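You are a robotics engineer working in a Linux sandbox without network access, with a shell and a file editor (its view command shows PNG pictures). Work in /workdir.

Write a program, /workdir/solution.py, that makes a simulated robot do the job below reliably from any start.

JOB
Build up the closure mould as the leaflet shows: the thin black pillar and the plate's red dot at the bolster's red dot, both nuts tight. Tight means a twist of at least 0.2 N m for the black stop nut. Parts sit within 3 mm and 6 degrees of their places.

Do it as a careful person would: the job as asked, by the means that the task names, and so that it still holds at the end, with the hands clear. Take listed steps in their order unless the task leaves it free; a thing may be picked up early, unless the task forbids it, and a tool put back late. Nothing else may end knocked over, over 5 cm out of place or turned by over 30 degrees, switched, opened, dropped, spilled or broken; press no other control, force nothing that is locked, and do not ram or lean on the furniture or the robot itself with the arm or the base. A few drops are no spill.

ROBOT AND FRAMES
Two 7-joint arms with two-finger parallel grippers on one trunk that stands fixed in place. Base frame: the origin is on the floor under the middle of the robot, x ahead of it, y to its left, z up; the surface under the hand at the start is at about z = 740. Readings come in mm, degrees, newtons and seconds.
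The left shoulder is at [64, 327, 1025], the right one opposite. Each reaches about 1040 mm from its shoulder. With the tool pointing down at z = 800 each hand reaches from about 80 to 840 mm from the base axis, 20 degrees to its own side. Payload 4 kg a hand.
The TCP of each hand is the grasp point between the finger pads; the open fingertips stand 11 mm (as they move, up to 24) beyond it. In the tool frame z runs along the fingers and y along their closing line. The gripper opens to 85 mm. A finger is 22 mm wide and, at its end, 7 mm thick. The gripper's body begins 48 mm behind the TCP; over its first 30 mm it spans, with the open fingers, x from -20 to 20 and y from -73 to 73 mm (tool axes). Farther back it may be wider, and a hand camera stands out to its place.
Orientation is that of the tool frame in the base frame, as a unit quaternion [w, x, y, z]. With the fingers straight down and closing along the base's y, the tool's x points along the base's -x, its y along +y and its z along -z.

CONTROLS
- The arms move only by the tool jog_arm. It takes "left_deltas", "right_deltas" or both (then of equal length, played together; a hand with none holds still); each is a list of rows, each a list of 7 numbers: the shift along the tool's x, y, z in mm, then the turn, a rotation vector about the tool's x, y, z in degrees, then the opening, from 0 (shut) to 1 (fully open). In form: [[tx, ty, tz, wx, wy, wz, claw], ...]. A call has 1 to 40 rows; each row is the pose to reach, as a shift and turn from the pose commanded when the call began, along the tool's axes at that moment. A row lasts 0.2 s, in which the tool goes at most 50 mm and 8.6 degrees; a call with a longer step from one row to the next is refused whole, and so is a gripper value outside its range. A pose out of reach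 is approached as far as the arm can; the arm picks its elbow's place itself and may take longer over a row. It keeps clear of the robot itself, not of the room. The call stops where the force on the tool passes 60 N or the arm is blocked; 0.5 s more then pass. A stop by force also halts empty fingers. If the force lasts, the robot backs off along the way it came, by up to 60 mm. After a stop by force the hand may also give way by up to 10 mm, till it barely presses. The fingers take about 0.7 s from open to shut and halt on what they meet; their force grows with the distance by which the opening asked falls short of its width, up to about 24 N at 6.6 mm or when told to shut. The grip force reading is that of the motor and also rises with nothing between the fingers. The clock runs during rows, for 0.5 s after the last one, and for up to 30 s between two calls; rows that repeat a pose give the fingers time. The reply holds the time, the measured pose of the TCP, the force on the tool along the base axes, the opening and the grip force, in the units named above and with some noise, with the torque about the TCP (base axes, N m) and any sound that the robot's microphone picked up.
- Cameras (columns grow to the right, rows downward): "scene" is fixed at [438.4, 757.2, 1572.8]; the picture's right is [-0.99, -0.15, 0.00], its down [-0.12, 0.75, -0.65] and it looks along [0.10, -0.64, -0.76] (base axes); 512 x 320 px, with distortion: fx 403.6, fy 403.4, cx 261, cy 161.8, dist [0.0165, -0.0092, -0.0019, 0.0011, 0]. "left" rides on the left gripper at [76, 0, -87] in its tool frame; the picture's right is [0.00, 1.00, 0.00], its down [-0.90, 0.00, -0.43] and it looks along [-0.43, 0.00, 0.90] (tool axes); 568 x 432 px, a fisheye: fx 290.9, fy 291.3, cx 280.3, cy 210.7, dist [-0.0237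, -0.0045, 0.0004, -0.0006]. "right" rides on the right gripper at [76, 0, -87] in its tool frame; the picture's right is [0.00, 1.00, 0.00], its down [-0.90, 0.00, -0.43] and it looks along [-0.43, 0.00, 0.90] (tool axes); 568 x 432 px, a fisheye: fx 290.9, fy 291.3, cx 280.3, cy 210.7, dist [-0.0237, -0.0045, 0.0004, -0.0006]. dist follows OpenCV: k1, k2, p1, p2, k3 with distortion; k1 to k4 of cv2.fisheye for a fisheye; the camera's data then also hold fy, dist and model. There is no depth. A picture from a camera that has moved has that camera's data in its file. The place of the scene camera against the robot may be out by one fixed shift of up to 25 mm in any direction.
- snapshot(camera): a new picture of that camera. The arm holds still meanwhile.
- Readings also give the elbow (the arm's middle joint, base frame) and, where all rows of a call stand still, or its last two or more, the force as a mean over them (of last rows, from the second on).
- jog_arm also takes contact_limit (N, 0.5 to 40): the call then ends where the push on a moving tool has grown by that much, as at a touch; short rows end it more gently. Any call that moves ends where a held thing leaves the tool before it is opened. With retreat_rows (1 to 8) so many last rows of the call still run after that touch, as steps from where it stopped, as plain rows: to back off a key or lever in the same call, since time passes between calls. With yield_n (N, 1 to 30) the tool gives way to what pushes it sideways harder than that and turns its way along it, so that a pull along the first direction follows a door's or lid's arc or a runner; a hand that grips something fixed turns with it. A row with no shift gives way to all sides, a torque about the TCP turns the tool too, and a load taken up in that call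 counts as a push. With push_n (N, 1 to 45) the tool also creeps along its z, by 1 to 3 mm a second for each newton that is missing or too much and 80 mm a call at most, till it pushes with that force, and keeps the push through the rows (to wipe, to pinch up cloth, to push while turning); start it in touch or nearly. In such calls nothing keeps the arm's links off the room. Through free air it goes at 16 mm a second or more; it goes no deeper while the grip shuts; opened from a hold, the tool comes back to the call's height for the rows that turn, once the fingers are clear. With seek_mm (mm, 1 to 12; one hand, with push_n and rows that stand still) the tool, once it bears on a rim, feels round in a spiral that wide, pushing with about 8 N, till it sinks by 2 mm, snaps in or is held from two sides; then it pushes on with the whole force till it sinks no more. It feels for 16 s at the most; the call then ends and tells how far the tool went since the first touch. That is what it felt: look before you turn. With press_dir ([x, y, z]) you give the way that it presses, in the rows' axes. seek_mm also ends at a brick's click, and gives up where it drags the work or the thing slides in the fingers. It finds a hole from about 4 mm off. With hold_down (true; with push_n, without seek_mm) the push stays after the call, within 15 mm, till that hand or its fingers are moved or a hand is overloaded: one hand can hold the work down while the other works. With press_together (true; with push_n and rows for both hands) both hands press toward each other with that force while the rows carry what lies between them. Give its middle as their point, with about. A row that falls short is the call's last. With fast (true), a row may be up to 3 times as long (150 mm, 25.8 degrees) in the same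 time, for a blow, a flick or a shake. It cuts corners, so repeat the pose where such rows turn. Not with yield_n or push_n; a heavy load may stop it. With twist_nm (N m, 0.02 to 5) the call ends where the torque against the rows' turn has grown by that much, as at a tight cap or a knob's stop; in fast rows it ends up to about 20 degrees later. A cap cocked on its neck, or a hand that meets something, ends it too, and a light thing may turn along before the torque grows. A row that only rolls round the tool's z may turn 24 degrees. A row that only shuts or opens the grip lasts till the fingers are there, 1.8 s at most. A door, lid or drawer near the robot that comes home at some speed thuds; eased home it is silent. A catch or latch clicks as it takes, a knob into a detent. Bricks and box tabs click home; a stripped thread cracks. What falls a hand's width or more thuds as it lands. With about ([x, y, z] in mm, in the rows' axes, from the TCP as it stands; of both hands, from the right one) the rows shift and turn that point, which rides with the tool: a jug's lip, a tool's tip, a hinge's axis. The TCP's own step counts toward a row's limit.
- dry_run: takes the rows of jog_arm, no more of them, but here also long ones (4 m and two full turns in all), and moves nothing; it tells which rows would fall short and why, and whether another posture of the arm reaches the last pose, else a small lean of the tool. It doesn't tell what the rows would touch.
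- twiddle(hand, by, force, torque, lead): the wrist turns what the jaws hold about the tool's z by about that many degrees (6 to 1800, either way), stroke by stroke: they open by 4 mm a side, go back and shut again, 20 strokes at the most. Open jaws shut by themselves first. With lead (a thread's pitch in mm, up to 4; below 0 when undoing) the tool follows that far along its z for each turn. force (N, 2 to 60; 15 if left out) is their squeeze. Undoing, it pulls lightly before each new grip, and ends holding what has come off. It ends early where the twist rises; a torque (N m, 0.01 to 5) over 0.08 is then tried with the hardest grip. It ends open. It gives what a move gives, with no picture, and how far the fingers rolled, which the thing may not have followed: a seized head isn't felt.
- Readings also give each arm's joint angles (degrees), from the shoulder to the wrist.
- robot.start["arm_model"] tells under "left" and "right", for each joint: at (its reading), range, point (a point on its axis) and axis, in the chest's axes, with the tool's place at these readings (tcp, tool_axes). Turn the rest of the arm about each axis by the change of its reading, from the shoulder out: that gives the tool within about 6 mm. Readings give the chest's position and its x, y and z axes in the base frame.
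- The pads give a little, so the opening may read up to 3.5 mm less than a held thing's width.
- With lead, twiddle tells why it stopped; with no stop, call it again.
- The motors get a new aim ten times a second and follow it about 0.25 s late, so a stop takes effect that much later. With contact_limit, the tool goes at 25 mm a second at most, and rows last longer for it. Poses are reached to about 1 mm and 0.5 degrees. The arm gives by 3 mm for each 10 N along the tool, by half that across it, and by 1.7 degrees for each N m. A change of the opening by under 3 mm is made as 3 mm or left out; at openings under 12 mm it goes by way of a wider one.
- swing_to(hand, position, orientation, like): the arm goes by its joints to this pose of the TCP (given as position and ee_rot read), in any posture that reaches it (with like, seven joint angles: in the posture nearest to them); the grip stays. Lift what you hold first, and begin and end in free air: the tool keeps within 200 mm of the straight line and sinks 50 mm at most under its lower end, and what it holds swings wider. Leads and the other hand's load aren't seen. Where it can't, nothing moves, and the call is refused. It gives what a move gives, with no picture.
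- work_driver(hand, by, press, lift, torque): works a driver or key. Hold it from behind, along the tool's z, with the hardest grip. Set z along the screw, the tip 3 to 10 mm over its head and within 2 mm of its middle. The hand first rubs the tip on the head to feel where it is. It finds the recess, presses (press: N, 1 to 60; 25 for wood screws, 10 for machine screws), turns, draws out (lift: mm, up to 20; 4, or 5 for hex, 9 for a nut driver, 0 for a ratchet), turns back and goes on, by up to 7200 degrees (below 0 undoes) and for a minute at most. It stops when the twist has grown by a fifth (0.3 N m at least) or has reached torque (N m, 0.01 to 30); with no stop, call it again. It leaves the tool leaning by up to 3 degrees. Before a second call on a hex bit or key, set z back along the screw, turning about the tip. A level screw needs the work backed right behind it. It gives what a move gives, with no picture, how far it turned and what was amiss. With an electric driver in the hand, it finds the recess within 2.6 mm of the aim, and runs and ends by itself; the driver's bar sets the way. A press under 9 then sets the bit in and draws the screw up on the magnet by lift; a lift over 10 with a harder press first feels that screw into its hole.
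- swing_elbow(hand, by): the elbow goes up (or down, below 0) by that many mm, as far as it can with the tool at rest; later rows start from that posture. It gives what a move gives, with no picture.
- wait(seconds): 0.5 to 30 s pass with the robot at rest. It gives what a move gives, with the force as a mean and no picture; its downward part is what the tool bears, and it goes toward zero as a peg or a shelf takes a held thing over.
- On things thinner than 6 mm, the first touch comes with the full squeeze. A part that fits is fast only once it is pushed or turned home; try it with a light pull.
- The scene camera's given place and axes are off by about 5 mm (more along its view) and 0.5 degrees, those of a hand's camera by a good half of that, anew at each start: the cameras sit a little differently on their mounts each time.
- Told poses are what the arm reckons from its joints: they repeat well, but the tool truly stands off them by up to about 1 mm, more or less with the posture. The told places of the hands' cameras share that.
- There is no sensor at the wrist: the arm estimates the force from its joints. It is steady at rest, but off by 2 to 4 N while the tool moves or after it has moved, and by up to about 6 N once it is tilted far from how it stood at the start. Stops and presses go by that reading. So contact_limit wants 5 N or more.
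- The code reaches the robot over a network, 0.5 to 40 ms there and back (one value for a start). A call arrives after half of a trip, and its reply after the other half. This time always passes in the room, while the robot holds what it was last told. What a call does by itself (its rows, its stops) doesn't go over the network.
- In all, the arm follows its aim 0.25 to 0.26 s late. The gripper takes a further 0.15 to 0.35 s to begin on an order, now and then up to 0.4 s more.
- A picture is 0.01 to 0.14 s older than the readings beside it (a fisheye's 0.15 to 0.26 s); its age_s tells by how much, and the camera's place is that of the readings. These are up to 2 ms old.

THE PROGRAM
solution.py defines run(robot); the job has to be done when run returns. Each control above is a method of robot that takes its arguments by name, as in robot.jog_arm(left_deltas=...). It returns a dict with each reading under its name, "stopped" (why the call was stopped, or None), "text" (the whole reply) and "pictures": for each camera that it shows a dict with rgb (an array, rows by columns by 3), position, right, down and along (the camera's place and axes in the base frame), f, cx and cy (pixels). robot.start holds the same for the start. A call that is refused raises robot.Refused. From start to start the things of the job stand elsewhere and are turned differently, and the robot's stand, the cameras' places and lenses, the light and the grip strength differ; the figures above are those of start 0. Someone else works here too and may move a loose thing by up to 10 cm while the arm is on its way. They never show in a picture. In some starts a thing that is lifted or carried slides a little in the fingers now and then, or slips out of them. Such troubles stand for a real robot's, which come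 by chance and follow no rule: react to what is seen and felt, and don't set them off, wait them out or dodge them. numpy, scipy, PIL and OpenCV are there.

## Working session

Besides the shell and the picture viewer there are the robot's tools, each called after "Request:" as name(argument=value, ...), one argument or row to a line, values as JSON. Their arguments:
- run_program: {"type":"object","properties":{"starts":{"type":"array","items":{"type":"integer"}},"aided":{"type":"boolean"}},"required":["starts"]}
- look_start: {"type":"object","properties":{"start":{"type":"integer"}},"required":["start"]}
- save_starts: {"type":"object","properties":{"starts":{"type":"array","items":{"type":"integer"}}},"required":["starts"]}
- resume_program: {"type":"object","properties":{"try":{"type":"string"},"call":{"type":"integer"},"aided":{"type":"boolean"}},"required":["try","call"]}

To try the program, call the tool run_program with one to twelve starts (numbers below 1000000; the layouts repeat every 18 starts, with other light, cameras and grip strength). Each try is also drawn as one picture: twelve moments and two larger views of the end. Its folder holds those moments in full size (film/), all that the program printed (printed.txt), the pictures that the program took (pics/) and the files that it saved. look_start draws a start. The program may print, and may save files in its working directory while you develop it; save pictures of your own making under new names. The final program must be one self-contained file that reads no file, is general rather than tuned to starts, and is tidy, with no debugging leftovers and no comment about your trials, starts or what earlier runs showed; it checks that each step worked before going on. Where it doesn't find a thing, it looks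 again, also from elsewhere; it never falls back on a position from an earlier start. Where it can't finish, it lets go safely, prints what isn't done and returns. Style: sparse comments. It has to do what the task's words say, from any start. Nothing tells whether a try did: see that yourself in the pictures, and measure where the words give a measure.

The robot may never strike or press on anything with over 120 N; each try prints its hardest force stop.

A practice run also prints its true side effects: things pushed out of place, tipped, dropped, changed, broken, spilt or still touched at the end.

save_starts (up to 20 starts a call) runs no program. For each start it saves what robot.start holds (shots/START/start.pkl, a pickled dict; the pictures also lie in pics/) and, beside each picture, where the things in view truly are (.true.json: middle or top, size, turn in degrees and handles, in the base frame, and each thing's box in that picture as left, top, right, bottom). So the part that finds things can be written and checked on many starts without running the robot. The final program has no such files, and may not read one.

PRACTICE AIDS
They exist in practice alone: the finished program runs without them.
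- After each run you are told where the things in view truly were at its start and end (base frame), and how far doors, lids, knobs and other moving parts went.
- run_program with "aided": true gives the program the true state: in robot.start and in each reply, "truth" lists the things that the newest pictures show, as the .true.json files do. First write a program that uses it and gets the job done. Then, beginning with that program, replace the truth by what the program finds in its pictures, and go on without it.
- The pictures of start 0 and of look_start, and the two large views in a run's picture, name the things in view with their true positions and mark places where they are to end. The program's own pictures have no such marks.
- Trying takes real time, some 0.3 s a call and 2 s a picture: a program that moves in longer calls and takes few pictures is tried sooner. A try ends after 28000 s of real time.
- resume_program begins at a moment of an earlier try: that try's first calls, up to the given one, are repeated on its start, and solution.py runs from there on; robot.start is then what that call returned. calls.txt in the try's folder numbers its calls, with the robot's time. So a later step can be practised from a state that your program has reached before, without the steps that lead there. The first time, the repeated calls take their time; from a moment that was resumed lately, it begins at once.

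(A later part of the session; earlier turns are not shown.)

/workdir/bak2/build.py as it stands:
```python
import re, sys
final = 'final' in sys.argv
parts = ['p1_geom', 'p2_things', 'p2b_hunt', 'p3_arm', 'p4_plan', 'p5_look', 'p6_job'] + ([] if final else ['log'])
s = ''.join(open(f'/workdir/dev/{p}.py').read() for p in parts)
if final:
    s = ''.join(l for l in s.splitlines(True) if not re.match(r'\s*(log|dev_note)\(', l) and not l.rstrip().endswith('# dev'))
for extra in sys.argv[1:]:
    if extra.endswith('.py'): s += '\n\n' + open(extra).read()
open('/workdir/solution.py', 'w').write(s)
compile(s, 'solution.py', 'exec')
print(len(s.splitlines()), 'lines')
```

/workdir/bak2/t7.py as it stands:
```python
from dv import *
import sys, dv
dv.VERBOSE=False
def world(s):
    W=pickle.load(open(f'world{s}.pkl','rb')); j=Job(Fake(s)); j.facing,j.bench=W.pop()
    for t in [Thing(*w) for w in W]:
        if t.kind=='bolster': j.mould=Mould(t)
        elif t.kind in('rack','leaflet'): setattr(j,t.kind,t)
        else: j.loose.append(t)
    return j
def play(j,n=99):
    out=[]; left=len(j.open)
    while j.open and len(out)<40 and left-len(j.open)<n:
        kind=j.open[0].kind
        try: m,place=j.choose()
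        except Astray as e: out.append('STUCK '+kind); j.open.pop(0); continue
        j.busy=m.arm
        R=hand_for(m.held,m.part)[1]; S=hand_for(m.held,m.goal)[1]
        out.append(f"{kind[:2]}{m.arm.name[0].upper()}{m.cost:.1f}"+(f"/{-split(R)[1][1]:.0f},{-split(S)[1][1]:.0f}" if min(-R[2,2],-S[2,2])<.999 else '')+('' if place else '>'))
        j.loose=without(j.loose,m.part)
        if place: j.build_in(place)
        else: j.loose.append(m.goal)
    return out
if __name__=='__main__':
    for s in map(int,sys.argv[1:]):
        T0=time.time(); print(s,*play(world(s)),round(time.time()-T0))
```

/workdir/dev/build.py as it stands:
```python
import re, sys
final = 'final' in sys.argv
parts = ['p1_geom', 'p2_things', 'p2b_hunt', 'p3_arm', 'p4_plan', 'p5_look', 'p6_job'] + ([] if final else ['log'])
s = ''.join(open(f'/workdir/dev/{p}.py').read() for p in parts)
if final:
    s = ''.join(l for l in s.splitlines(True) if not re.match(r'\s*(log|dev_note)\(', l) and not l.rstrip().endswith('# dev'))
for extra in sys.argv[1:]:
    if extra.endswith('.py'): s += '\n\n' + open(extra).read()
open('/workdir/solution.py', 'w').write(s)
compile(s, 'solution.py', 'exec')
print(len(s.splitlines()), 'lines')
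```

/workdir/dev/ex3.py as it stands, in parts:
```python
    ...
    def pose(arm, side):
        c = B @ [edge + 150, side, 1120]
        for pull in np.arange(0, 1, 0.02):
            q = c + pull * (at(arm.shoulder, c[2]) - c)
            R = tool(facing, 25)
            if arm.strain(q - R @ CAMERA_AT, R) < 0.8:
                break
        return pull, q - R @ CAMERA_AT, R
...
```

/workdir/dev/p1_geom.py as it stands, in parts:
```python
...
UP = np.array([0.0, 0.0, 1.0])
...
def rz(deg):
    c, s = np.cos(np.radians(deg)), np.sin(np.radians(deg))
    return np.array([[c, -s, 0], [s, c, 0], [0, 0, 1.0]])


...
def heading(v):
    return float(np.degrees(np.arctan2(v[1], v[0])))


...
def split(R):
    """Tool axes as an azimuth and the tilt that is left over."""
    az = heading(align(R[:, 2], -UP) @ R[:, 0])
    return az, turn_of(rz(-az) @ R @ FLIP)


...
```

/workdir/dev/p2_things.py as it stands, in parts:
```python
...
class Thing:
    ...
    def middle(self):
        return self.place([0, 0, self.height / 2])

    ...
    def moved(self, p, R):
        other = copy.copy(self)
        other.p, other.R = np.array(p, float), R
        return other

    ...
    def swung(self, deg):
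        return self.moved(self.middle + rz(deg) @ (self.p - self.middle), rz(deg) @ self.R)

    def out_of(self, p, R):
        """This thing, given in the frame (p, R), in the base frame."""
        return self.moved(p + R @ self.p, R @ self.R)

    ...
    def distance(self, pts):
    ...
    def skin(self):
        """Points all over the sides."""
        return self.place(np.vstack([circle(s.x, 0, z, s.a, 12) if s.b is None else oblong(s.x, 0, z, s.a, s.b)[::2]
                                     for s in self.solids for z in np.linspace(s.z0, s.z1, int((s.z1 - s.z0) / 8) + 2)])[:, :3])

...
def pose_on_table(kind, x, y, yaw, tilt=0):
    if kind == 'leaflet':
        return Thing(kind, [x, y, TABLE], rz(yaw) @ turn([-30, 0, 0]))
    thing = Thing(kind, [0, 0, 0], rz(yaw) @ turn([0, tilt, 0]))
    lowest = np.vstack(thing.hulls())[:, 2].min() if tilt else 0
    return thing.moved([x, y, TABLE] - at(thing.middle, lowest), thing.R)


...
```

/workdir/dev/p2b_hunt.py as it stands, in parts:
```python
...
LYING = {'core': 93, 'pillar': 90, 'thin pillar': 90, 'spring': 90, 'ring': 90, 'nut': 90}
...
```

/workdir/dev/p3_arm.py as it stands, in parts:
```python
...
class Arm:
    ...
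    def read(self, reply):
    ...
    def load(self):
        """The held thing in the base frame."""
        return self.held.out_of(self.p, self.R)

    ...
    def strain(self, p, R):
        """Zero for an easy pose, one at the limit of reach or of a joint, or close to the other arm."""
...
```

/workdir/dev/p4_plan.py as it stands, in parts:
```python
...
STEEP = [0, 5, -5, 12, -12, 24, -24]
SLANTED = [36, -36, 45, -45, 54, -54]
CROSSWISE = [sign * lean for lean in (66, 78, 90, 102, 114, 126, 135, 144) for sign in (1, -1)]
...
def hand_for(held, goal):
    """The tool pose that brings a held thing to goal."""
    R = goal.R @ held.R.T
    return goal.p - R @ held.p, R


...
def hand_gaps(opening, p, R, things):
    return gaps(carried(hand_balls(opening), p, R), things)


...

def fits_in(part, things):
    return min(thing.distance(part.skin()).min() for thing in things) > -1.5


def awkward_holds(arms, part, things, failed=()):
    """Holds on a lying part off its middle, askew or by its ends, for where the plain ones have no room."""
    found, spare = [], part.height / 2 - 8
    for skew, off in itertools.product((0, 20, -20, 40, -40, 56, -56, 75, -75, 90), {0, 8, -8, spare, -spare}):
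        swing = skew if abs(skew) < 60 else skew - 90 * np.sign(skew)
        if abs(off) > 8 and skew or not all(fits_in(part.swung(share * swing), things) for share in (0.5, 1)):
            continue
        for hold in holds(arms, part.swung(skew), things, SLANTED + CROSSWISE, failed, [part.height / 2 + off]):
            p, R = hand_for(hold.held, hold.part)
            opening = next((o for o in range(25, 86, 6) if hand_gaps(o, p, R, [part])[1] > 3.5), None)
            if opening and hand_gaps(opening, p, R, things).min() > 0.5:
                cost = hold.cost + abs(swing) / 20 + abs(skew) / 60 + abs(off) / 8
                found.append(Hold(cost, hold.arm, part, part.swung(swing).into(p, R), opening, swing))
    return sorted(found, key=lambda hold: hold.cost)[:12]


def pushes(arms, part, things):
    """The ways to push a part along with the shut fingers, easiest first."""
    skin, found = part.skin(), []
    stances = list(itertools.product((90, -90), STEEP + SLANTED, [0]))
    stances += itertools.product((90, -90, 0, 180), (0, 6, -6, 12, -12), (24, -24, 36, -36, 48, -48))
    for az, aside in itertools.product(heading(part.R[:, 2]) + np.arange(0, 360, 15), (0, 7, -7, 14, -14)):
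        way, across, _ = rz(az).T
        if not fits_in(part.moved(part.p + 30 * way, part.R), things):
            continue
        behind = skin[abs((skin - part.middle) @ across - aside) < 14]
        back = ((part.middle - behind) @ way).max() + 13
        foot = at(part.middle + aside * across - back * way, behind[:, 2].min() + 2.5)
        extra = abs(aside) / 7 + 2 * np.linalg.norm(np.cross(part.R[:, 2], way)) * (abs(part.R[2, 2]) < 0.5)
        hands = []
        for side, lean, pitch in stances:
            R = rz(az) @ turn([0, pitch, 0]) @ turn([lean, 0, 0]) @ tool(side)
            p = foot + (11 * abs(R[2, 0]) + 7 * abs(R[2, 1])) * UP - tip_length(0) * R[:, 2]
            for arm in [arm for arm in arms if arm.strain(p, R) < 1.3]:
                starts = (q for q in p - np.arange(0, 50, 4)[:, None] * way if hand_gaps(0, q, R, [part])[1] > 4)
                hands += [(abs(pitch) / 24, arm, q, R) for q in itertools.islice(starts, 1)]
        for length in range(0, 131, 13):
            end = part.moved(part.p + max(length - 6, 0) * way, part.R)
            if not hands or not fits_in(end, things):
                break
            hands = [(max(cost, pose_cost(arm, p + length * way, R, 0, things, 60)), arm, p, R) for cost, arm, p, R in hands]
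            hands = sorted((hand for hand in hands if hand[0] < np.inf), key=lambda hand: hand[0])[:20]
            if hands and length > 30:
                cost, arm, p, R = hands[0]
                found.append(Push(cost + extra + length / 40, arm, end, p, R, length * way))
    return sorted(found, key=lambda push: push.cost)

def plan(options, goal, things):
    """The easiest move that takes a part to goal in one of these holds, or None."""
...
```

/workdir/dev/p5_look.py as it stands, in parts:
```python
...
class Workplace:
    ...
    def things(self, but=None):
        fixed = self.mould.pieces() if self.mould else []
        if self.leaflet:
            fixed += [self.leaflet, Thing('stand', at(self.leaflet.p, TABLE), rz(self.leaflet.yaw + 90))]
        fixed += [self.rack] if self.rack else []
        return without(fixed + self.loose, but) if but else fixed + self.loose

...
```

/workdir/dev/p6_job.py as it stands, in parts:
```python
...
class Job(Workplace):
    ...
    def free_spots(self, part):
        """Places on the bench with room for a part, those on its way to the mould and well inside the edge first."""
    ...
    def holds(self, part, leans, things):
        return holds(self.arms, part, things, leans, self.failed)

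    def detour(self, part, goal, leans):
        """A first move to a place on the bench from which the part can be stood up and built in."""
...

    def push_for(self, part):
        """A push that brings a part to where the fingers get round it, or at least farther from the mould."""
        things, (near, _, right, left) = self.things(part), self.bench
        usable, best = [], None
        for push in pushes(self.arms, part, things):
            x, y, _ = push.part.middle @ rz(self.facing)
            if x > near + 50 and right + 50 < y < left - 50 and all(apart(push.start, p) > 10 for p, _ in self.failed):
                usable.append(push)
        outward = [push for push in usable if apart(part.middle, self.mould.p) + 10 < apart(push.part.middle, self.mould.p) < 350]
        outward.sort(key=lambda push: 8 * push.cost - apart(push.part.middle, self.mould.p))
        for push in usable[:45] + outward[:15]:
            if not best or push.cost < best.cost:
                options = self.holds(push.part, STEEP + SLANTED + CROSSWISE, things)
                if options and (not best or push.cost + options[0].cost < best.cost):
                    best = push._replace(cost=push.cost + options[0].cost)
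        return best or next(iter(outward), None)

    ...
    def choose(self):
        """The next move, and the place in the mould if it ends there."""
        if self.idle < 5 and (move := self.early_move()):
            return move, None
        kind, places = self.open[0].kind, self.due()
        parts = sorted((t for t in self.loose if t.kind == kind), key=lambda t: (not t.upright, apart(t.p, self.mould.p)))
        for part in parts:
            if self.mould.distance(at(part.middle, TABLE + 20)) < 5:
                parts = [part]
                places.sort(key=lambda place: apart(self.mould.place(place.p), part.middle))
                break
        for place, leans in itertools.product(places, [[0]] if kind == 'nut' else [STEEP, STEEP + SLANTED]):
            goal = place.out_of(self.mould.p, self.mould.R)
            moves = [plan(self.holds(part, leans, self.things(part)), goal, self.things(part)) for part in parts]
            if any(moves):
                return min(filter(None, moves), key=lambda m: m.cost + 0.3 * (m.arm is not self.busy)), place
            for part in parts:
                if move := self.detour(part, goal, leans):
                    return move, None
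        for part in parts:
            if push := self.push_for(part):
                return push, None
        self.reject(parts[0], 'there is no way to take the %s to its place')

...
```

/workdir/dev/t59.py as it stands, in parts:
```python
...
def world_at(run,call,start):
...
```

```bash
cd /workdir/dev; grep -n "hunt\|ASTRAY\|MOVE\|FOUND\|review" ../runs/024_start139/log.txt | cut -c1-220 | head -24; cat > t63.py <<'E'
from t59 import *
r=Run('024_start139')
c=[c for c,tag,ts in r.notes if tag=='recover' and sum(t.kind=='nut' for t in ts)==2]; print(c)
W=[ts for cc,tag,ts in r.notes if tag=='recover' and cc==c[0]][-1]
j=world_at('022_start139',343,139); t=W[-1]; j.loose.append(t); th=j.things(t)
print(t.kind,t.middle,t.tilt,heading(t.R[:,2]),[round(o.distance(t.skin()).min(),1) for o in th][:3],j.rack.p,j.rack.yaw)
H=j.holds(t,STEEP+SLANTED+CROSSWISE,th); print(len(H))
for h in H[:8]: print(h.cost,h.arm.name,split(hand_for(h.held,h.part)[1]))
P=pushes(j.arms,t,th); print(len(P))
for p in P[:10]: print(round(p.cost,1),p.shift.round(),p.part.middle.round(),len(j.holds(p.part,STEEP+SLANTED+CROSSWISE,th)))
pickle.dump((t.kind,t.p,t.R),open('nut139.pkl','wb'))
E
python t63.py
```

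```text
21:[2 891s] ASTRAY no nut is at hand
32:[11 912s]   review
34:[11 912s]   hunt nut 3381 0.33+0.78(559,53,761 t159)
43:[19 935s]   review
45:[19 935s]   hunt nut 3114 0.45+0.84(558,53,760 t158) 0.32+0.57(561,47,762 t164) 0.35+0.53(557,50,763 t171) 0.39+0.39(560,48,759 t4) 0.30+0.35(562,50,762 t5)
56:[28 965s]   review
62:[28 965s]   hunt nut 6654 0.41+0.76(560,53,761 t158)
85:[49 1012s]   hunt nut 24746
94:[57 1045s]   review
96:[57 1045s]   hunt nut 3131 0.43+0.91(559,53,760 t158) 0.33+0.56(561,47,762 t164) 0.30+0.56(558,47,761 t168) 0.41+0.40(560,48,760 t6)
107:[66 1074s]   review
113:[66 1074s]   hunt nut 6369 0.37+0.73(560,53,761 t159)
136:[87 1121s]   hunt nut 24251
145:[95 1151s]   review
147:[95 1151s]   hunt nut 3371 0.44+0.83(559,52,760 t158) 0.33+0.59(561,47,762 t164) 0.40+0.44(560,48,760 t7)
158:[104 1181s]   review
164:[104 1181s]   hunt nut 6523 0.39+0.82(560,53,761 t159)
165:[104 1181s] ASTRAY there is no way to take the nut to its place
174:[112 1214s]   review
180:[112 1214s]   hunt nut 3229 0.31+0.74(560,53,761 t159)
191:[121 1242s]   review
197:[121 1242s]   hunt nut 6400 0.35+0.77(560,53,761 t159)
220:[142 1290s]   hunt nut 25019
231:[151 1328s]   review
[104, 181, 342, 436, 614, 691]
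nut [558.55  52.61 760.24] 157.8974519885242 -90.10595170038516 [np.float64(-2.0), np.float64(71.5), np.float64(82.8)] [613.31 170.82 739.84] 100.59259927586207
1
5.670443097283395 left (-95.12131202487372, array([  1.98, -58.02,  -0.  ]))
0
```

```bash
cd /workdir/dev; cat > t63.py <<'E'
from t59 import *
j=world_at('022_start139',343,139); t=Thing(*pickle.load(open('nut139.pkl','rb'))); j.loose.append(t); th=j.things(t)
H=j.holds(t,SLANTED+CROSSWISE,th); print(len(H))
goal=j.open[0].out_of(j.mould.p,j.mould.R)
spots=j.free_spots(t); print(np.round(spots).tolist())
h=H[0]
print(h.held.p,h.held.R)
for xy in spots[:5]:
  for yaw in range(0,360,30):
    lying=pose_on_table('nut',*xy,yaw,90)
    rr=[]
    for spin in range(0,360,15):
        end=lying.moved(lying.p,lying.R@rz(spin)); p,R=hand_for(h.held,end)
        if abs(R[2,1])<.14 and R[2,2]<0: rr.append((round(R[2,2],2),round(h.arm.strain(p,R),2),round(h.arm.strain(p+45*UP,R),2),hand_gaps(35,p,R,th).min().round(1),hand_gaps(35,p,R,th).argmin()))
    if rr and rr[0][1]<1.2: print(xy.round(),yaw,np.array(rr).tolist())
print(j.detour(t,goal,[0]))
E
python t63.py
```

```text
1
[[515.0, 127.0], [560.0, 82.0], [725.0, 67.0], [710.0, -23.0], [470.0, 82.0], [725.0, 142.0], [470.0, -8.0], [725.0, -83.0], [500.0, 187.0], [470.0, -83.0], [725.0, -158.0], [725.0, 217.0], [590.0, -293.0], [665.0, -293.0], [470.0, -158.0], [485.0, 247.0], [725.0, -233.0], [515.0, -293.0], [710.0, 277.0], [470.0, -248.0], [605.0, -353.0], [710.0, -338.0], [665.0, 232.0], [530.0, -353.0]]
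[ 7.34  0.   -1.5 ] [[-0.78 -0.21 -0.59]
 [ 0.26 -0.97 -0.  ]
 [-0.57 -0.15  0.81]]
[515. 127.] 30 [[-0.59, 0.62, 0.53, -11.2, 0.0]]
[515. 127.] 60 [[-0.59, 0.0, 0.0, -11.2, 0.0]]
[515. 127.] 90 [[-0.59, 0.0, 0.13, -27.2, 7.0]]
[515. 127.] 210 [[-0.59, 0.62, 0.75, -19.7, 1.0]]
[515. 127.] 240 [[-0.59, 0.0, 0.0, -24.9, 1.0]]
[515. 127.] 270 [[-0.59, 0.24, 0.18, -11.2, 0.0]]
[560.  82.] 30 [[-0.59, 0.48, 0.41, -15.2, 1.0]]
[560.  82.] 60 [[-0.59, 0.0, 0.0, -21.1, 8.0]]
[560.  82.] 90 [[-0.59, 0.91, 0.94, -43.1, 14.0]]
[560.  82.] 240 [[-0.59, 0.0, 0.0, -23.1, 2.0]]
[560.  82.] 270 [[-0.59, 0.26, 0.21, -11.2, 0.0]]
[725.  67.] 30 [[-0.59, 0.38, 0.32, -39.9, 13.0]]
[725.  67.] 60 [[-0.59, 1.13, 1.05, -23.9, 10.0]]
[725.  67.] 270 [[-0.59, 0.0, 0.0, -11.2, 0.0]]
[725.  67.] 300 [[-0.59, 0.84, 0.75, -11.2, 0.0]]
[710. -23.] 30 [[-0.59, 0.14, 0.11, -36.3, 13.0]]
[710. -23.] 270 [[-0.59, 0.08, 0.05, -11.2, 0.0]]
[710. -23.] 300 [[-0.59, 1.06, 0.95, -27.3, 10.0]]
[470.  82.] 30 [[-0.59, 0.39, 0.32, -11.2, 0.0]]
[470.  82.] 60 [[-0.59, 0.0, 0.0, -11.2, 0.0]]
[470.  82.] 90 [[-0.59, 0.16, 0.31, -11.2, 0.0]]
[470.  82.] 210 [[-0.59, 0.05, 0.2, -11.8, 4.0]]
[470.  82.] 240 [[-0.59, 0.0, 0.0, -11.2, 0.0]]
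[470.  82.] 270 [[-0.59, 0.47, 0.39, -11.2, 0.0]]
None
```

```bash
cd /workdir/dev; export OMP_NUM_THREADS=1 OPENBLAS_NUM_THREADS=1; python - <<'E'
s=open('p4_plan.py').read()
s=s.replace('''def fits_in(part, things):
    return min(thing.distance(part.skin()).min() for thing in things) > -1.5
''','''def fits_in(part, things, now):
    """Whether a part has room in a pose, or at least as much as it has now."""
    new, old = (min(thing.distance(pose.skin()).min() for thing in things) for pose in (part, now))
    return new > min(old, 0) - 1.5
''')
s=s.replace("fits_in(part.swung(share * swing), things)","fits_in(part.swung(share * swing), things, part)")
s=s.replace("fits_in(part.moved(part.p + 30 * way, part.R), things)","fits_in(part.moved(part.p + 30 * way, part.R), things, part)")
s=s.replace("fits_in(end, things)","fits_in(end, things, part)")
open('p4_plan.py','w').write(s)
s=open('p6_job.py').read()
s=s.replace('''    def push_for(self, part):''','''    def shift_for(self, part):
        """A move that takes a propped part, tilted as it is, to where it can settle on the bench."""
        if part.kind not in LYING or min(abs(part.tilt - tilt) for tilt in (0, 90, 180)) < 10:
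            return None
        things = self.things(part)
        options = [hold._replace(swing=0) for hold in self.holds(part, STEEP + SLANTED + CROSSWISE, things)]
        goals = (pose_on_table(part.kind, *xy, yaw, part.tilt) for xy in self.free_spots(part) for yaw in range(0, 360, 30))
        return next(filter(None, (plan(options, goal, things) for goal in goals)), None)

    def push_for(self, part):''')
s=s.replace('''            if push := self.push_for(part):
                return push, None
''','''            if move := self.shift_for(part) or self.push_for(part):
                return move, None
''')
open('p6_job.py','w').write(s)
E
python build.py; cat > t63.py <<'E'
from t59 import *
j=world_at('022_start139',343,139); t=Thing(*pickle.load(open('nut139.pkl','rb'))); j.loose.append(t); th=j.things(t)
m,place=j.choose(); print(m.cost,m.goal.middle,m.goal.tilt,split(hand_for(m.held,m.goal)[1]))
p=j.push_for(t); print(p and (p.cost,p.shift,p.part.middle))
E
python t63.py; grep -n "fits_in" *.py | grep -v "^p4\|old"
```

```text
1978 lines
6.812890677966751 [515.  127.  760.8] 157.897451988242 (-149.99999999999997, array([  0. , -13.9,  -0. ]))
(np.float64(5.291633310091221), array([-78.  ,   0.14,   0.  ]), array([486.55,  52.74, 760.24]))
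t56.py:11:            if not fits_in(t.moved(t.p+40*way,t.R),th): continue
t56.py:21:                        if g<.5 or not fits_in(t.moved(t.p+max(length-6,0)*way,t.R),th): break
t62.py:9:    if not fits_in(n,j.things()): return c,'blocked'
```

```bash
cd /workdir/dev; python mkresume.py 022_start139 343 139 && python build.py resume.py
```

```text
2010 lines
```

Request:
resume_program(
  try="022_start139",
  call=343,
  aided=true,
)

```text
start 139: the program ran to its end; ended at 1463 s after 166 calls; force stops 0; side effects: none; picture: runs/025_start139/film.png
truly, at the start (base frame, mm): thin black pillar middle [618.0, 145.0, 787.0], turned -79.0 degrees; die spring middle [505.0, -274.0, 752.0], turned 153.0 degrees; guide pillar middle [628.0, 94.0, 787.0], turned -79.0 degrees; die spring middle [528.0, -360.0, 752.0], turned -178.0 degrees; guide pillar middle [599.0, 247.0, 787.0], turned -79.0 degrees; die spring middle [460.0, -406.0, 752.0], turned -54.0 degrees; guide pillar middle [609.0, 196.0, 787.0], turned -79.0 degrees; die spring middle [675.0, -510.0, 752.0], turned -89.0 degrees; mould core middle [681.0, 354.0, 776.0], turned 112.0 degrees; stripper ring middle [454.0, -97.0, 748.0], turned 15.0 degrees; mould core middle [468.0, 32.0, 776.0], turned 157.0 degrees; stripper ring middle [451.0, -490.0, 748.0], turned -120.0 degrees; mould core middle [507.0, 147.0, 776.0], turned -19.0 degrees; stripper ring middle [702.0, -41.0, 748.0], turned -48.0 degrees; mould core middle [707.0, 238.0, 776.0], turned -87.0 degrees; stripper ring middle [597.0, -576.0, 748.0], turned -113.0 degrees
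truly, at the end (base frame, mm): thin black pillar middle [544.0, -4.0, 809.0], turned -94.0 degrees; die spring middle [637.0, -156.0, 804.0], turned 108.0 degrees; guide pillar middle [636.0, -156.0, 808.0], turned -94.0 degrees; guide pillar middle [544.0, -156.0, 809.0], turned -109.0 degrees; die spring middle [544.0, -156.0, 804.0], turned 8.0 degrees; guide pillar middle [636.0, -4.0, 809.0], turned -90.0 degrees; die spring middle [544.0, -4.0, 804.0], turned -119.0 degrees; mould core middle [563.0, -47.0, 812.0], turned 91.0 degrees; stripper ring middle [618.0, -47.0, 827.0], turned 16.0 degrees; mould core middle [617.0, -113.0, 812.0], turned -179.0 degrees; stripper ring middle [617.0, -113.0, 827.0], turned -120.0 degrees; mould core middle [563.0, -113.0, 812.0], turned 0.0 degrees; stripper ring middle [564.0, -113.0, 827.0], turned -33.0 degrees; mould core middle [617.0, -47.0, 812.0], turned -90.0 degrees; stripper ring middle [563.0, -47.0, 827.0], turned -98.0 degrees; stripper plate middle [591.0, -80.0, 838.0], turned -90.0 degrees
Looking again: no nut is at hand.
Looking again: the nut was held awkwardly.
```

```bash
cd /workdir/dev; grep -n "hunt\|ASTRAY\|MOVE\|FOUND\|twiddled\|seat\|BUILT nut\|set down" ../runs/025_start139/log.txt | cut -c1-230 | tail -28; ls ../runs/025_start139/film | tail -3; ls ../runs/025_start139/pics | tail -2
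```

```text
34:[11 912s]   hunt nut 3382 0.32+0.82(559,53,761 t159)
44:[19 932s]   seat nut [80.   0.  86.7] 4.2:0.13 5.8:0.15 False true err 
45:[19 932s]   hunt nut 3041 0.44+0.83(558,53,760 t158) 0.35+0.59(559,46,762 t167) 0.31+0.52(560,48,768 t172) 0.39+0.42(560,48,761 t5)
57:[28 959s]   seat nut [80.   0.  86.7] 2.5:0.18 3.1:0.15 False true err 
62:[28 959s]   hunt nut 6522 0.40+0.79(560,53,761 t158)
85:[49 1004s]   hunt nut 24873
95:[57 1033s]   seat nut [80.   0.  86.7] 3.8:0.13 4.6:0.13 False true err 
96:[57 1033s]   hunt nut 3212 0.45+0.85(559,52,760 t158) 0.34+0.60(560,46,762 t163) 0.39+0.37(562,51,760 t7) 0.33+0.38(560,48,764 t5) 0.32+0.23(557,48,760 t20)
108:[66 1060s]   seat nut [80.   0.  86.7] 2.4:0.16 3.4:0.14 False true err 
113:[66 1060s]   hunt nut 6405 0.38+0.77(560,53,761 t159)
136:[87 1104s]   hunt nut 23648
146:[95 1132s]   seat nut [80.   0.  86.7] 3.9:0.14 4.6:0.13 False true err 
147:[95 1132s]   hunt nut 2972 0.35+0.59(558,48,761 t172) 0.35+0.55(561,47,763 t165) 0.38+0.40(558,50,755 t11) 0.32+0.36(560,48,763 t6)
148:[95 1132s] MOVE nut left [558.79  52.43 760.34] tilt 158.16 to [509.57 123.87 776.42] 158.16 cost 6.66 final False swing 0 pick -67.3 [ -8.59 -56.31  -0.  ] put -150.0 [ -0.   -14.16  -0.  ]
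164:[106 1168s]   set down [ 0.67  0.67 -0.68]
167:[108 1171s] ASTRAY the nut was held awkwardly
181:[116 1186s]   hunt nut 2801 0.80+0.71(521,128,758 t179)
182:[116 1186s]   FOUND nut [520.56 128.36 756.96] 180.0 true err 
183:[116 1186s] MOVE nut left [520.56 128.36 756.96] tilt 180.0 to [531.85 127.   753.8 ] 90.0 cost 6.34 final False swing None pick -106.45 [ -0. -54.   0.] put 0.0 [ 0. 36.  0.]
197:[126 1216s]   set down [ 0.26 -0.11  0.79]
200:[128 1219s] MOVE nut right [515.26 126.86 753.8 ] tilt 90.0 to [560.  82. 740.] 0.0 cost 3.38 final False swing None pick -0.0 [  0. -36.   0.] put 134.82 [ 0. 54. -0.]
218:[141 1253s]   set down [0.69 0.35 1.37]
221:[143 1256s] MOVE nut right [560.99  82.42 756.85] tilt 0.0 to [ 589.66 -159.66  826.66] 0.0 cost 0.0 final True swing None pick 44.82 [0. 0. 0.] put 14.82 [0. 0. 0.]
245:[159 1354s]   twiddled [ 590.3 -160.3  871.7] 41.6 None [ 28.9  43.2  21.5  77.7 -17.4  62.5 -97.5]
248:[161 1423s]   twiddled [ 590.3 -159.3  871.8] 42.0 None [ 29.5  43.7  22.4  77.  -17.9  63.3 -97.1]
251:[163 1456s]   twiddled [ 589.7 -160.2  873.2] 41.6 the twist at the wrist rose to the torque asked for [ 21.5  42.1   7.1  77.4  -5.5  60.8 -43.2]
253:[165 1458s]   seat nut [80.   0.  86.7] -0.9:0.89 -0.2:0.88 True true err 
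254:[165 1458s] BUILT nut [80.   0.  86.7]
09_1360s.png
10_1456s.png
11_1463s.png
566_right.json
566_right.png
```

```bash
cd /workdir/dev; export OMP_NUM_THREADS=1 OPENBLAS_NUM_THREADS=1; python build.py; cat t54.py | head -20; timeout 570 python t54.py 2>&1 | cut -c1-330
```

```text
1978 lines
from t7 import *
import multiprocessing as mp
def one(s):
    j=world(s)
    out=[]; total=0; T0=time.time()
    while j.open and len(out)<60:
        kind=j.open[0].kind
        try: m,place=j.choose()
        except Astray as e: out.append('STUCK '+kind); j.open.pop(0); continue
        j.busy=m.arm; kind=m.part.kind
        if isinstance(m,Push):
            out.append('push'); j.loose=without(j.loose,m.part.moved(m.part.p-m.shift,m.part.R),10)+[m.part]; continue
        d=apart(m.part.middle,m.goal.p); total+=d
        if not place or kind=='nut':
            x=(m.goal.p@rz(j.facing))[0]-j.bench[0]
            over=min(j.mould.distance(at(m.part.middle+u*(m.goal.p-m.part.middle),770)) for u in np.linspace(0,1,30))
            out.append(f"{kind[:2]}{m.arm.name[0].upper()}{m.cost:.1f}:{d:.0f}"+('' if place else f'>(x{x:.0f}{" OVER" if over<20 else ""})'))
        j.loose=without(j.loose,m.part)
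        if place: j.build_in(place)
        else: j.loose.append(m.goal)
0 4913 nuL1.3:50>(x166) nuL3.6:64>(x220) nuL0.0:86 nuL3.6:105>(x160) nuL0.3:302 19s
1 5815 riR0.7:155>(x175 OVER) nuL0.1:84>(x147) nuR3.3:62>(x145) nuL0.0:94 nuL3.7:323>(x70) nuR0.0:243 19s
2 5527 spR6.5:311>(x160) nuR3.8:32>(x70) nuL0.8:126 nuL0.2:159>(x122) nuL3.6:176>(x70) nuR0.2:177 17s
3 5409 nuR4.4:97>(x160) nuR0.0:96 nuR3.6:184>(x160) nuR0.0:253 13s
4 5048 nuL4.0:124>(x190) nuL0.0:124 nuL3.8:197>(x205) nuL0.0:254 20s
5 4610 nuR4.2:55>(x160) nuL0.0:88 nuL4.0:145>(x175) nuL0.0:304 21s
6 4993 nuL4.0:128>(x160) nuL0.0:104 nuL4.5:221>(x310) nuL0.0:274 17s
7 5714 nuL0.3:48>(x130) nuL3.4:142>(x205) nuL0.3:89 nuL0.2:152>(x130) nuR3.4:262>(x70) nuR0.6:159 16s
8 5458 nuL4.1:44>(x70) nuL0.0:122 nuL0.3:19>(x102) nuR3.4:255>(x70) nuR0.0:169 17s
9 6650 plL5.1:918>(x325) riL2.2:137>(x160) riL2.1:227>(x130) nuL0.6:47>(x129) nuL4.2:67>(x205) nuL0.0:109 nuL4.3:213>(x205) nuL0.0:269 18s
10 5273 nuL0.1:61>(x147) nuR3.4:0>(x130) nuL0.0:142 nuL4.0:174>(x130) nuL0.0:295 19s
11 5187 nuR0.2:43>(x78) nuR3.5:75>(x145) nuR0.0:121 nuR3.3:123>(x130) nuR0.0:250 21s
12 5090 nuL0.2:46>(x53) nuL3.9:109>(x175) nuL0.0:85 nuL0.2:48>(x167) nuL3.8:0>(x175) nuL0.0:529 22s
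13 5724 nuR3.6:53>(x70) nuR0.0:138 nuL3.9:187>(x145) nuR0.0:275 18s
14 5424 nuR3.8:69>(x175) nuL0.0:132 nuL4.0:172>(x175) nuL0.0:307 18s
15 5235 nuL3.7:41>(x70) nuL0.3:121 nuR3.1:275>(x70) nuR0.7:155 16s
16 5044 nuR3.7:17>(x70) nuL0.0:122 nuL4.2:85>(x160) nuR0.0:250 20s
17 5509 riR2.7:184>(x265) nuL3.8:26>(x70) nuR0.2:121 nuL0.3:26>(x117) nuR3.3:124>(x70) nuR0.0:215 21s
96620.3249832635
```

```bash
cd /workdir/dev; export OMP_NUM_THREADS=1 OPENBLAS_NUM_THREADS=1; timeout 570 python t58.py 0 108 2>&1 | cut -c1-200 | tail -22
```

```text
8 w2 ring t0 (792,-89) far771 gap19 STUCK 36s
15 w15 ring t0 (822,69) far805 gap48 push39/90:8.0 stand3.1 in2.9 39s
19 w7 spring t0 (788,8) far795 gap21 STUCK 29s
44 w2 nut t90 (797,-37) far793 gap20 STUCK 13s
51 w15 nut t90 (816,-46) far807 gap41 push52/90:8.8 lay1.6 stand3.5 in0.3 21s
55 w7 ring t0 (797,-4) far806 gap26 STUCK 38s
69 w15 ring t0 (785,93) far763 gap12 push52/90:6.8 push52/90:11.3 stand4.8 in2.9 63s
103 w1 nut t90 (729,-72) far717 gap11 STUCK 15s
105 w15 nut t90 (810,13) far814 gap32 STUCK 14s
102 of 108 [ 0 73  2 31  2]
```

```bash
cd /workdir/dev; export OMP_NUM_THREADS=1 OPENBLAS_NUM_THREADS=1; timeout 570 python t33.py 0 288 2>&1 | cut -c1-200 | tail -30
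```

```text
31 w1 pillar t90 (799,214) far748 gap0 push39/0:9.4 lay5.8 stand3.5 in0.2 23s
213 w15 nut t90 (827,70) far810 gap45 push104/75:9.8 lay1.7 stand3.6 in0.3 20s
```

```bash
cd /workdir/dev; python build.py final; cd ..; grep -n "log(\|dev_\|# dev\|Counted\|truth\|open(\|pickle\|__import__" solution.py; python - <<'E'
import ast,re
src=open('/workdir/solution.py').read(); t=ast.parse(src)
names=[n.name for n in ast.walk(t) if isinstance(n,(ast.FunctionDef,ast.ClassDef))]
names+=[x.id for n in t.body if isinstance(n,ast.Assign) for tg in n.targets for x in ast.walk(tg) if isinstance(x,ast.Name)]
print([n for n in names if len(re.findall(r'\b'+n+r'\b',src))<2], max(map(len,src.splitlines())), len(src.splitlines()))
E
mkdir -p bak6; cp solution.py bak6/final.py; cp dev/p*.py bak6/; diff bak5/final.py solution.py
```

```text
1886 lines
112:        log = np.log(cv2.GaussianBlur(self.rgb, (0, 0), 0.8) + 8)
621:    r, g, b = np.moveaxis(np.log(cv2.GaussianBlur(rgb, (0, 0), 0.9) + 20), -1, 0)
658:            self.shades.append(np.dstack([np.log(cv2.GaussianBlur(view.rgb, (0, 0), 1.0) + 20), colour]))
['run'] 130 1886
717c717,719
<         return max(fits, key=lambda t: t.share)
---
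>         part = max(fits, key=lambda t: t.share)
>         part.sure = part.score > self.least and part.share > 0.3
>         return part
857c859,860
<         return max(0.0, reach, (24 - slope) / 14, (40 - bend) / 20, (bend - 95) / 17, (twist - 60) / 45, (roll - 100) / 55)
---
>         straight = (40 - bend) / (20 + 30 * max(reach - 0.6, 0))
>         return max(0.0, reach, straight, (24 - slope) / 14, (bend - 95) / 17, (twist - 60) / 45, (roll - 100) / 55)
1026,1027c1029,1032
< def fits_in(part, things):
<     return min(thing.distance(part.skin()).min() for thing in things) > -1.5
---
> def fits_in(part, things, now):
>     """Whether a part has room in a pose, or at least as much as it has now."""
>     new, old = (min(thing.distance(pose.skin()).min() for thing in things) for pose in (part, now))
>     return new > min(old, 0) - 1.5
1035c1040
<         if abs(off) > 8 and skew or not all(fits_in(part.swung(share * swing), things) for share in (0.5, 1)):
---
>         if abs(off) > 8 and skew or not all(fits_in(part.swung(share * swing), things, part) for share in (0.5, 1)):
1053c1058
<         if not fits_in(part.moved(part.p + 30 * way, part.R), things):
---
>         if not fits_in(part.moved(part.p + 30 * way, part.R), things, part):
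1068c1073
<             if not hands or not fits_in(end, things):
---
>             if not hands or not fits_in(end, things, part):
1391,1393c1396,1397
<         hunt = Hunt(views, kind, self.things())
<         found = hunt.among(np.vstack([pts + z * UP for z in range(8, 130, 4)]))
<         return [t for t in found if not self.disproved(t) and (spot is None or t.score > hunt.least and t.share > 0.3)]
---
>         found = Hunt(views, kind, self.things()).among(np.vstack([pts + z * UP for z in range(8, 130, 4)]))
>         return [t for t in found if not self.disproved(t)]
1401a1406,1413
>     def find_lost(self, views, kind, spot, yaw):
>         """The part of this kind that clearly shows near spot, if any, and those that show only faintly."""
>         if kind == 'plate':
>             return self.hunt_plate(views, spot, yaw)[:1], []
>         found = self.hunt(views, kind, spot)
>         clear = [t for t in found if t.sure][:1]
>         return [self.at_rest(t, views) for t in clear], [t for t in found if t.share > 0.6]
> 
1404c1416
<         kind, spots, offsets = self.open[0].kind, [spot, spot], [0, 70]
---
>         kind, spots, offsets, doubtful = self.open[0].kind, [spot, spot], [0, 70], []
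1407c1419
<                 return
---
>                 break
1419c1431,1433
<                 for part in self.hunt_plate(views, spot, yaw)[:1] if lost == 'plate' else self.hunt(views, lost, spot)[:1]:
---
>                 clear, faint = self.find_lost(views, lost, spot, yaw)
>                 doubtful += [t for t in faint if t.kind == kind]
>                 for part in clear:
1423c1437
<                         self.loose.append(part if lost == 'plate' else self.at_rest(part, views))
---
>                         self.loose.append(part)
1426a1441,1442
>         for part in sorted(doubtful, key=lambda t: -t.score - t.share):
>             self.admit(part)
1475c1491
<                 options = holds(self.arms, thing, things, range(-27, 28, 3), self.failed, step=5)[:40]
---
>                 options = holds(self.arms, thing, things, range(-60, 61, 3), self.failed, step=5)[:40]
1492a1509,1517
>     def shift_for(self, part):
>         """A move that takes a propped part, tilted as it is, to where it can settle on the bench."""
>         if part.kind not in LYING or min(abs(part.tilt - tilt) for tilt in (0, 90, 180)) < 10:
>             return None
>         things = self.things(part)
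>         options = [hold._replace(swing=0) for hold in self.holds(part, STEEP + SLANTED + CROSSWISE, things)]
>         goals = (pose_on_table(part.kind, *xy, yaw, part.tilt) for xy in self.free_spots(part) for yaw in range(0, 360, 30))
>         return next(filter(None, (plan(options, goal, things) for goal in goals)), None)
> 
1501c1526
<         outward = [push for push in usable if apart(push.part.middle, self.mould.p) > apart(part.middle, self.mould.p) + 10]
---
>         outward = [push for push in usable if apart(part.middle, self.mould.p) + 10 < apart(push.part.middle, self.mould.p) < 350]
1548,1549c1573,1574
<             if push := self.push_for(part):
<                 return push, None
---
>             if move := self.shift_for(part) or self.push_for(part):
>                 return move, None
```

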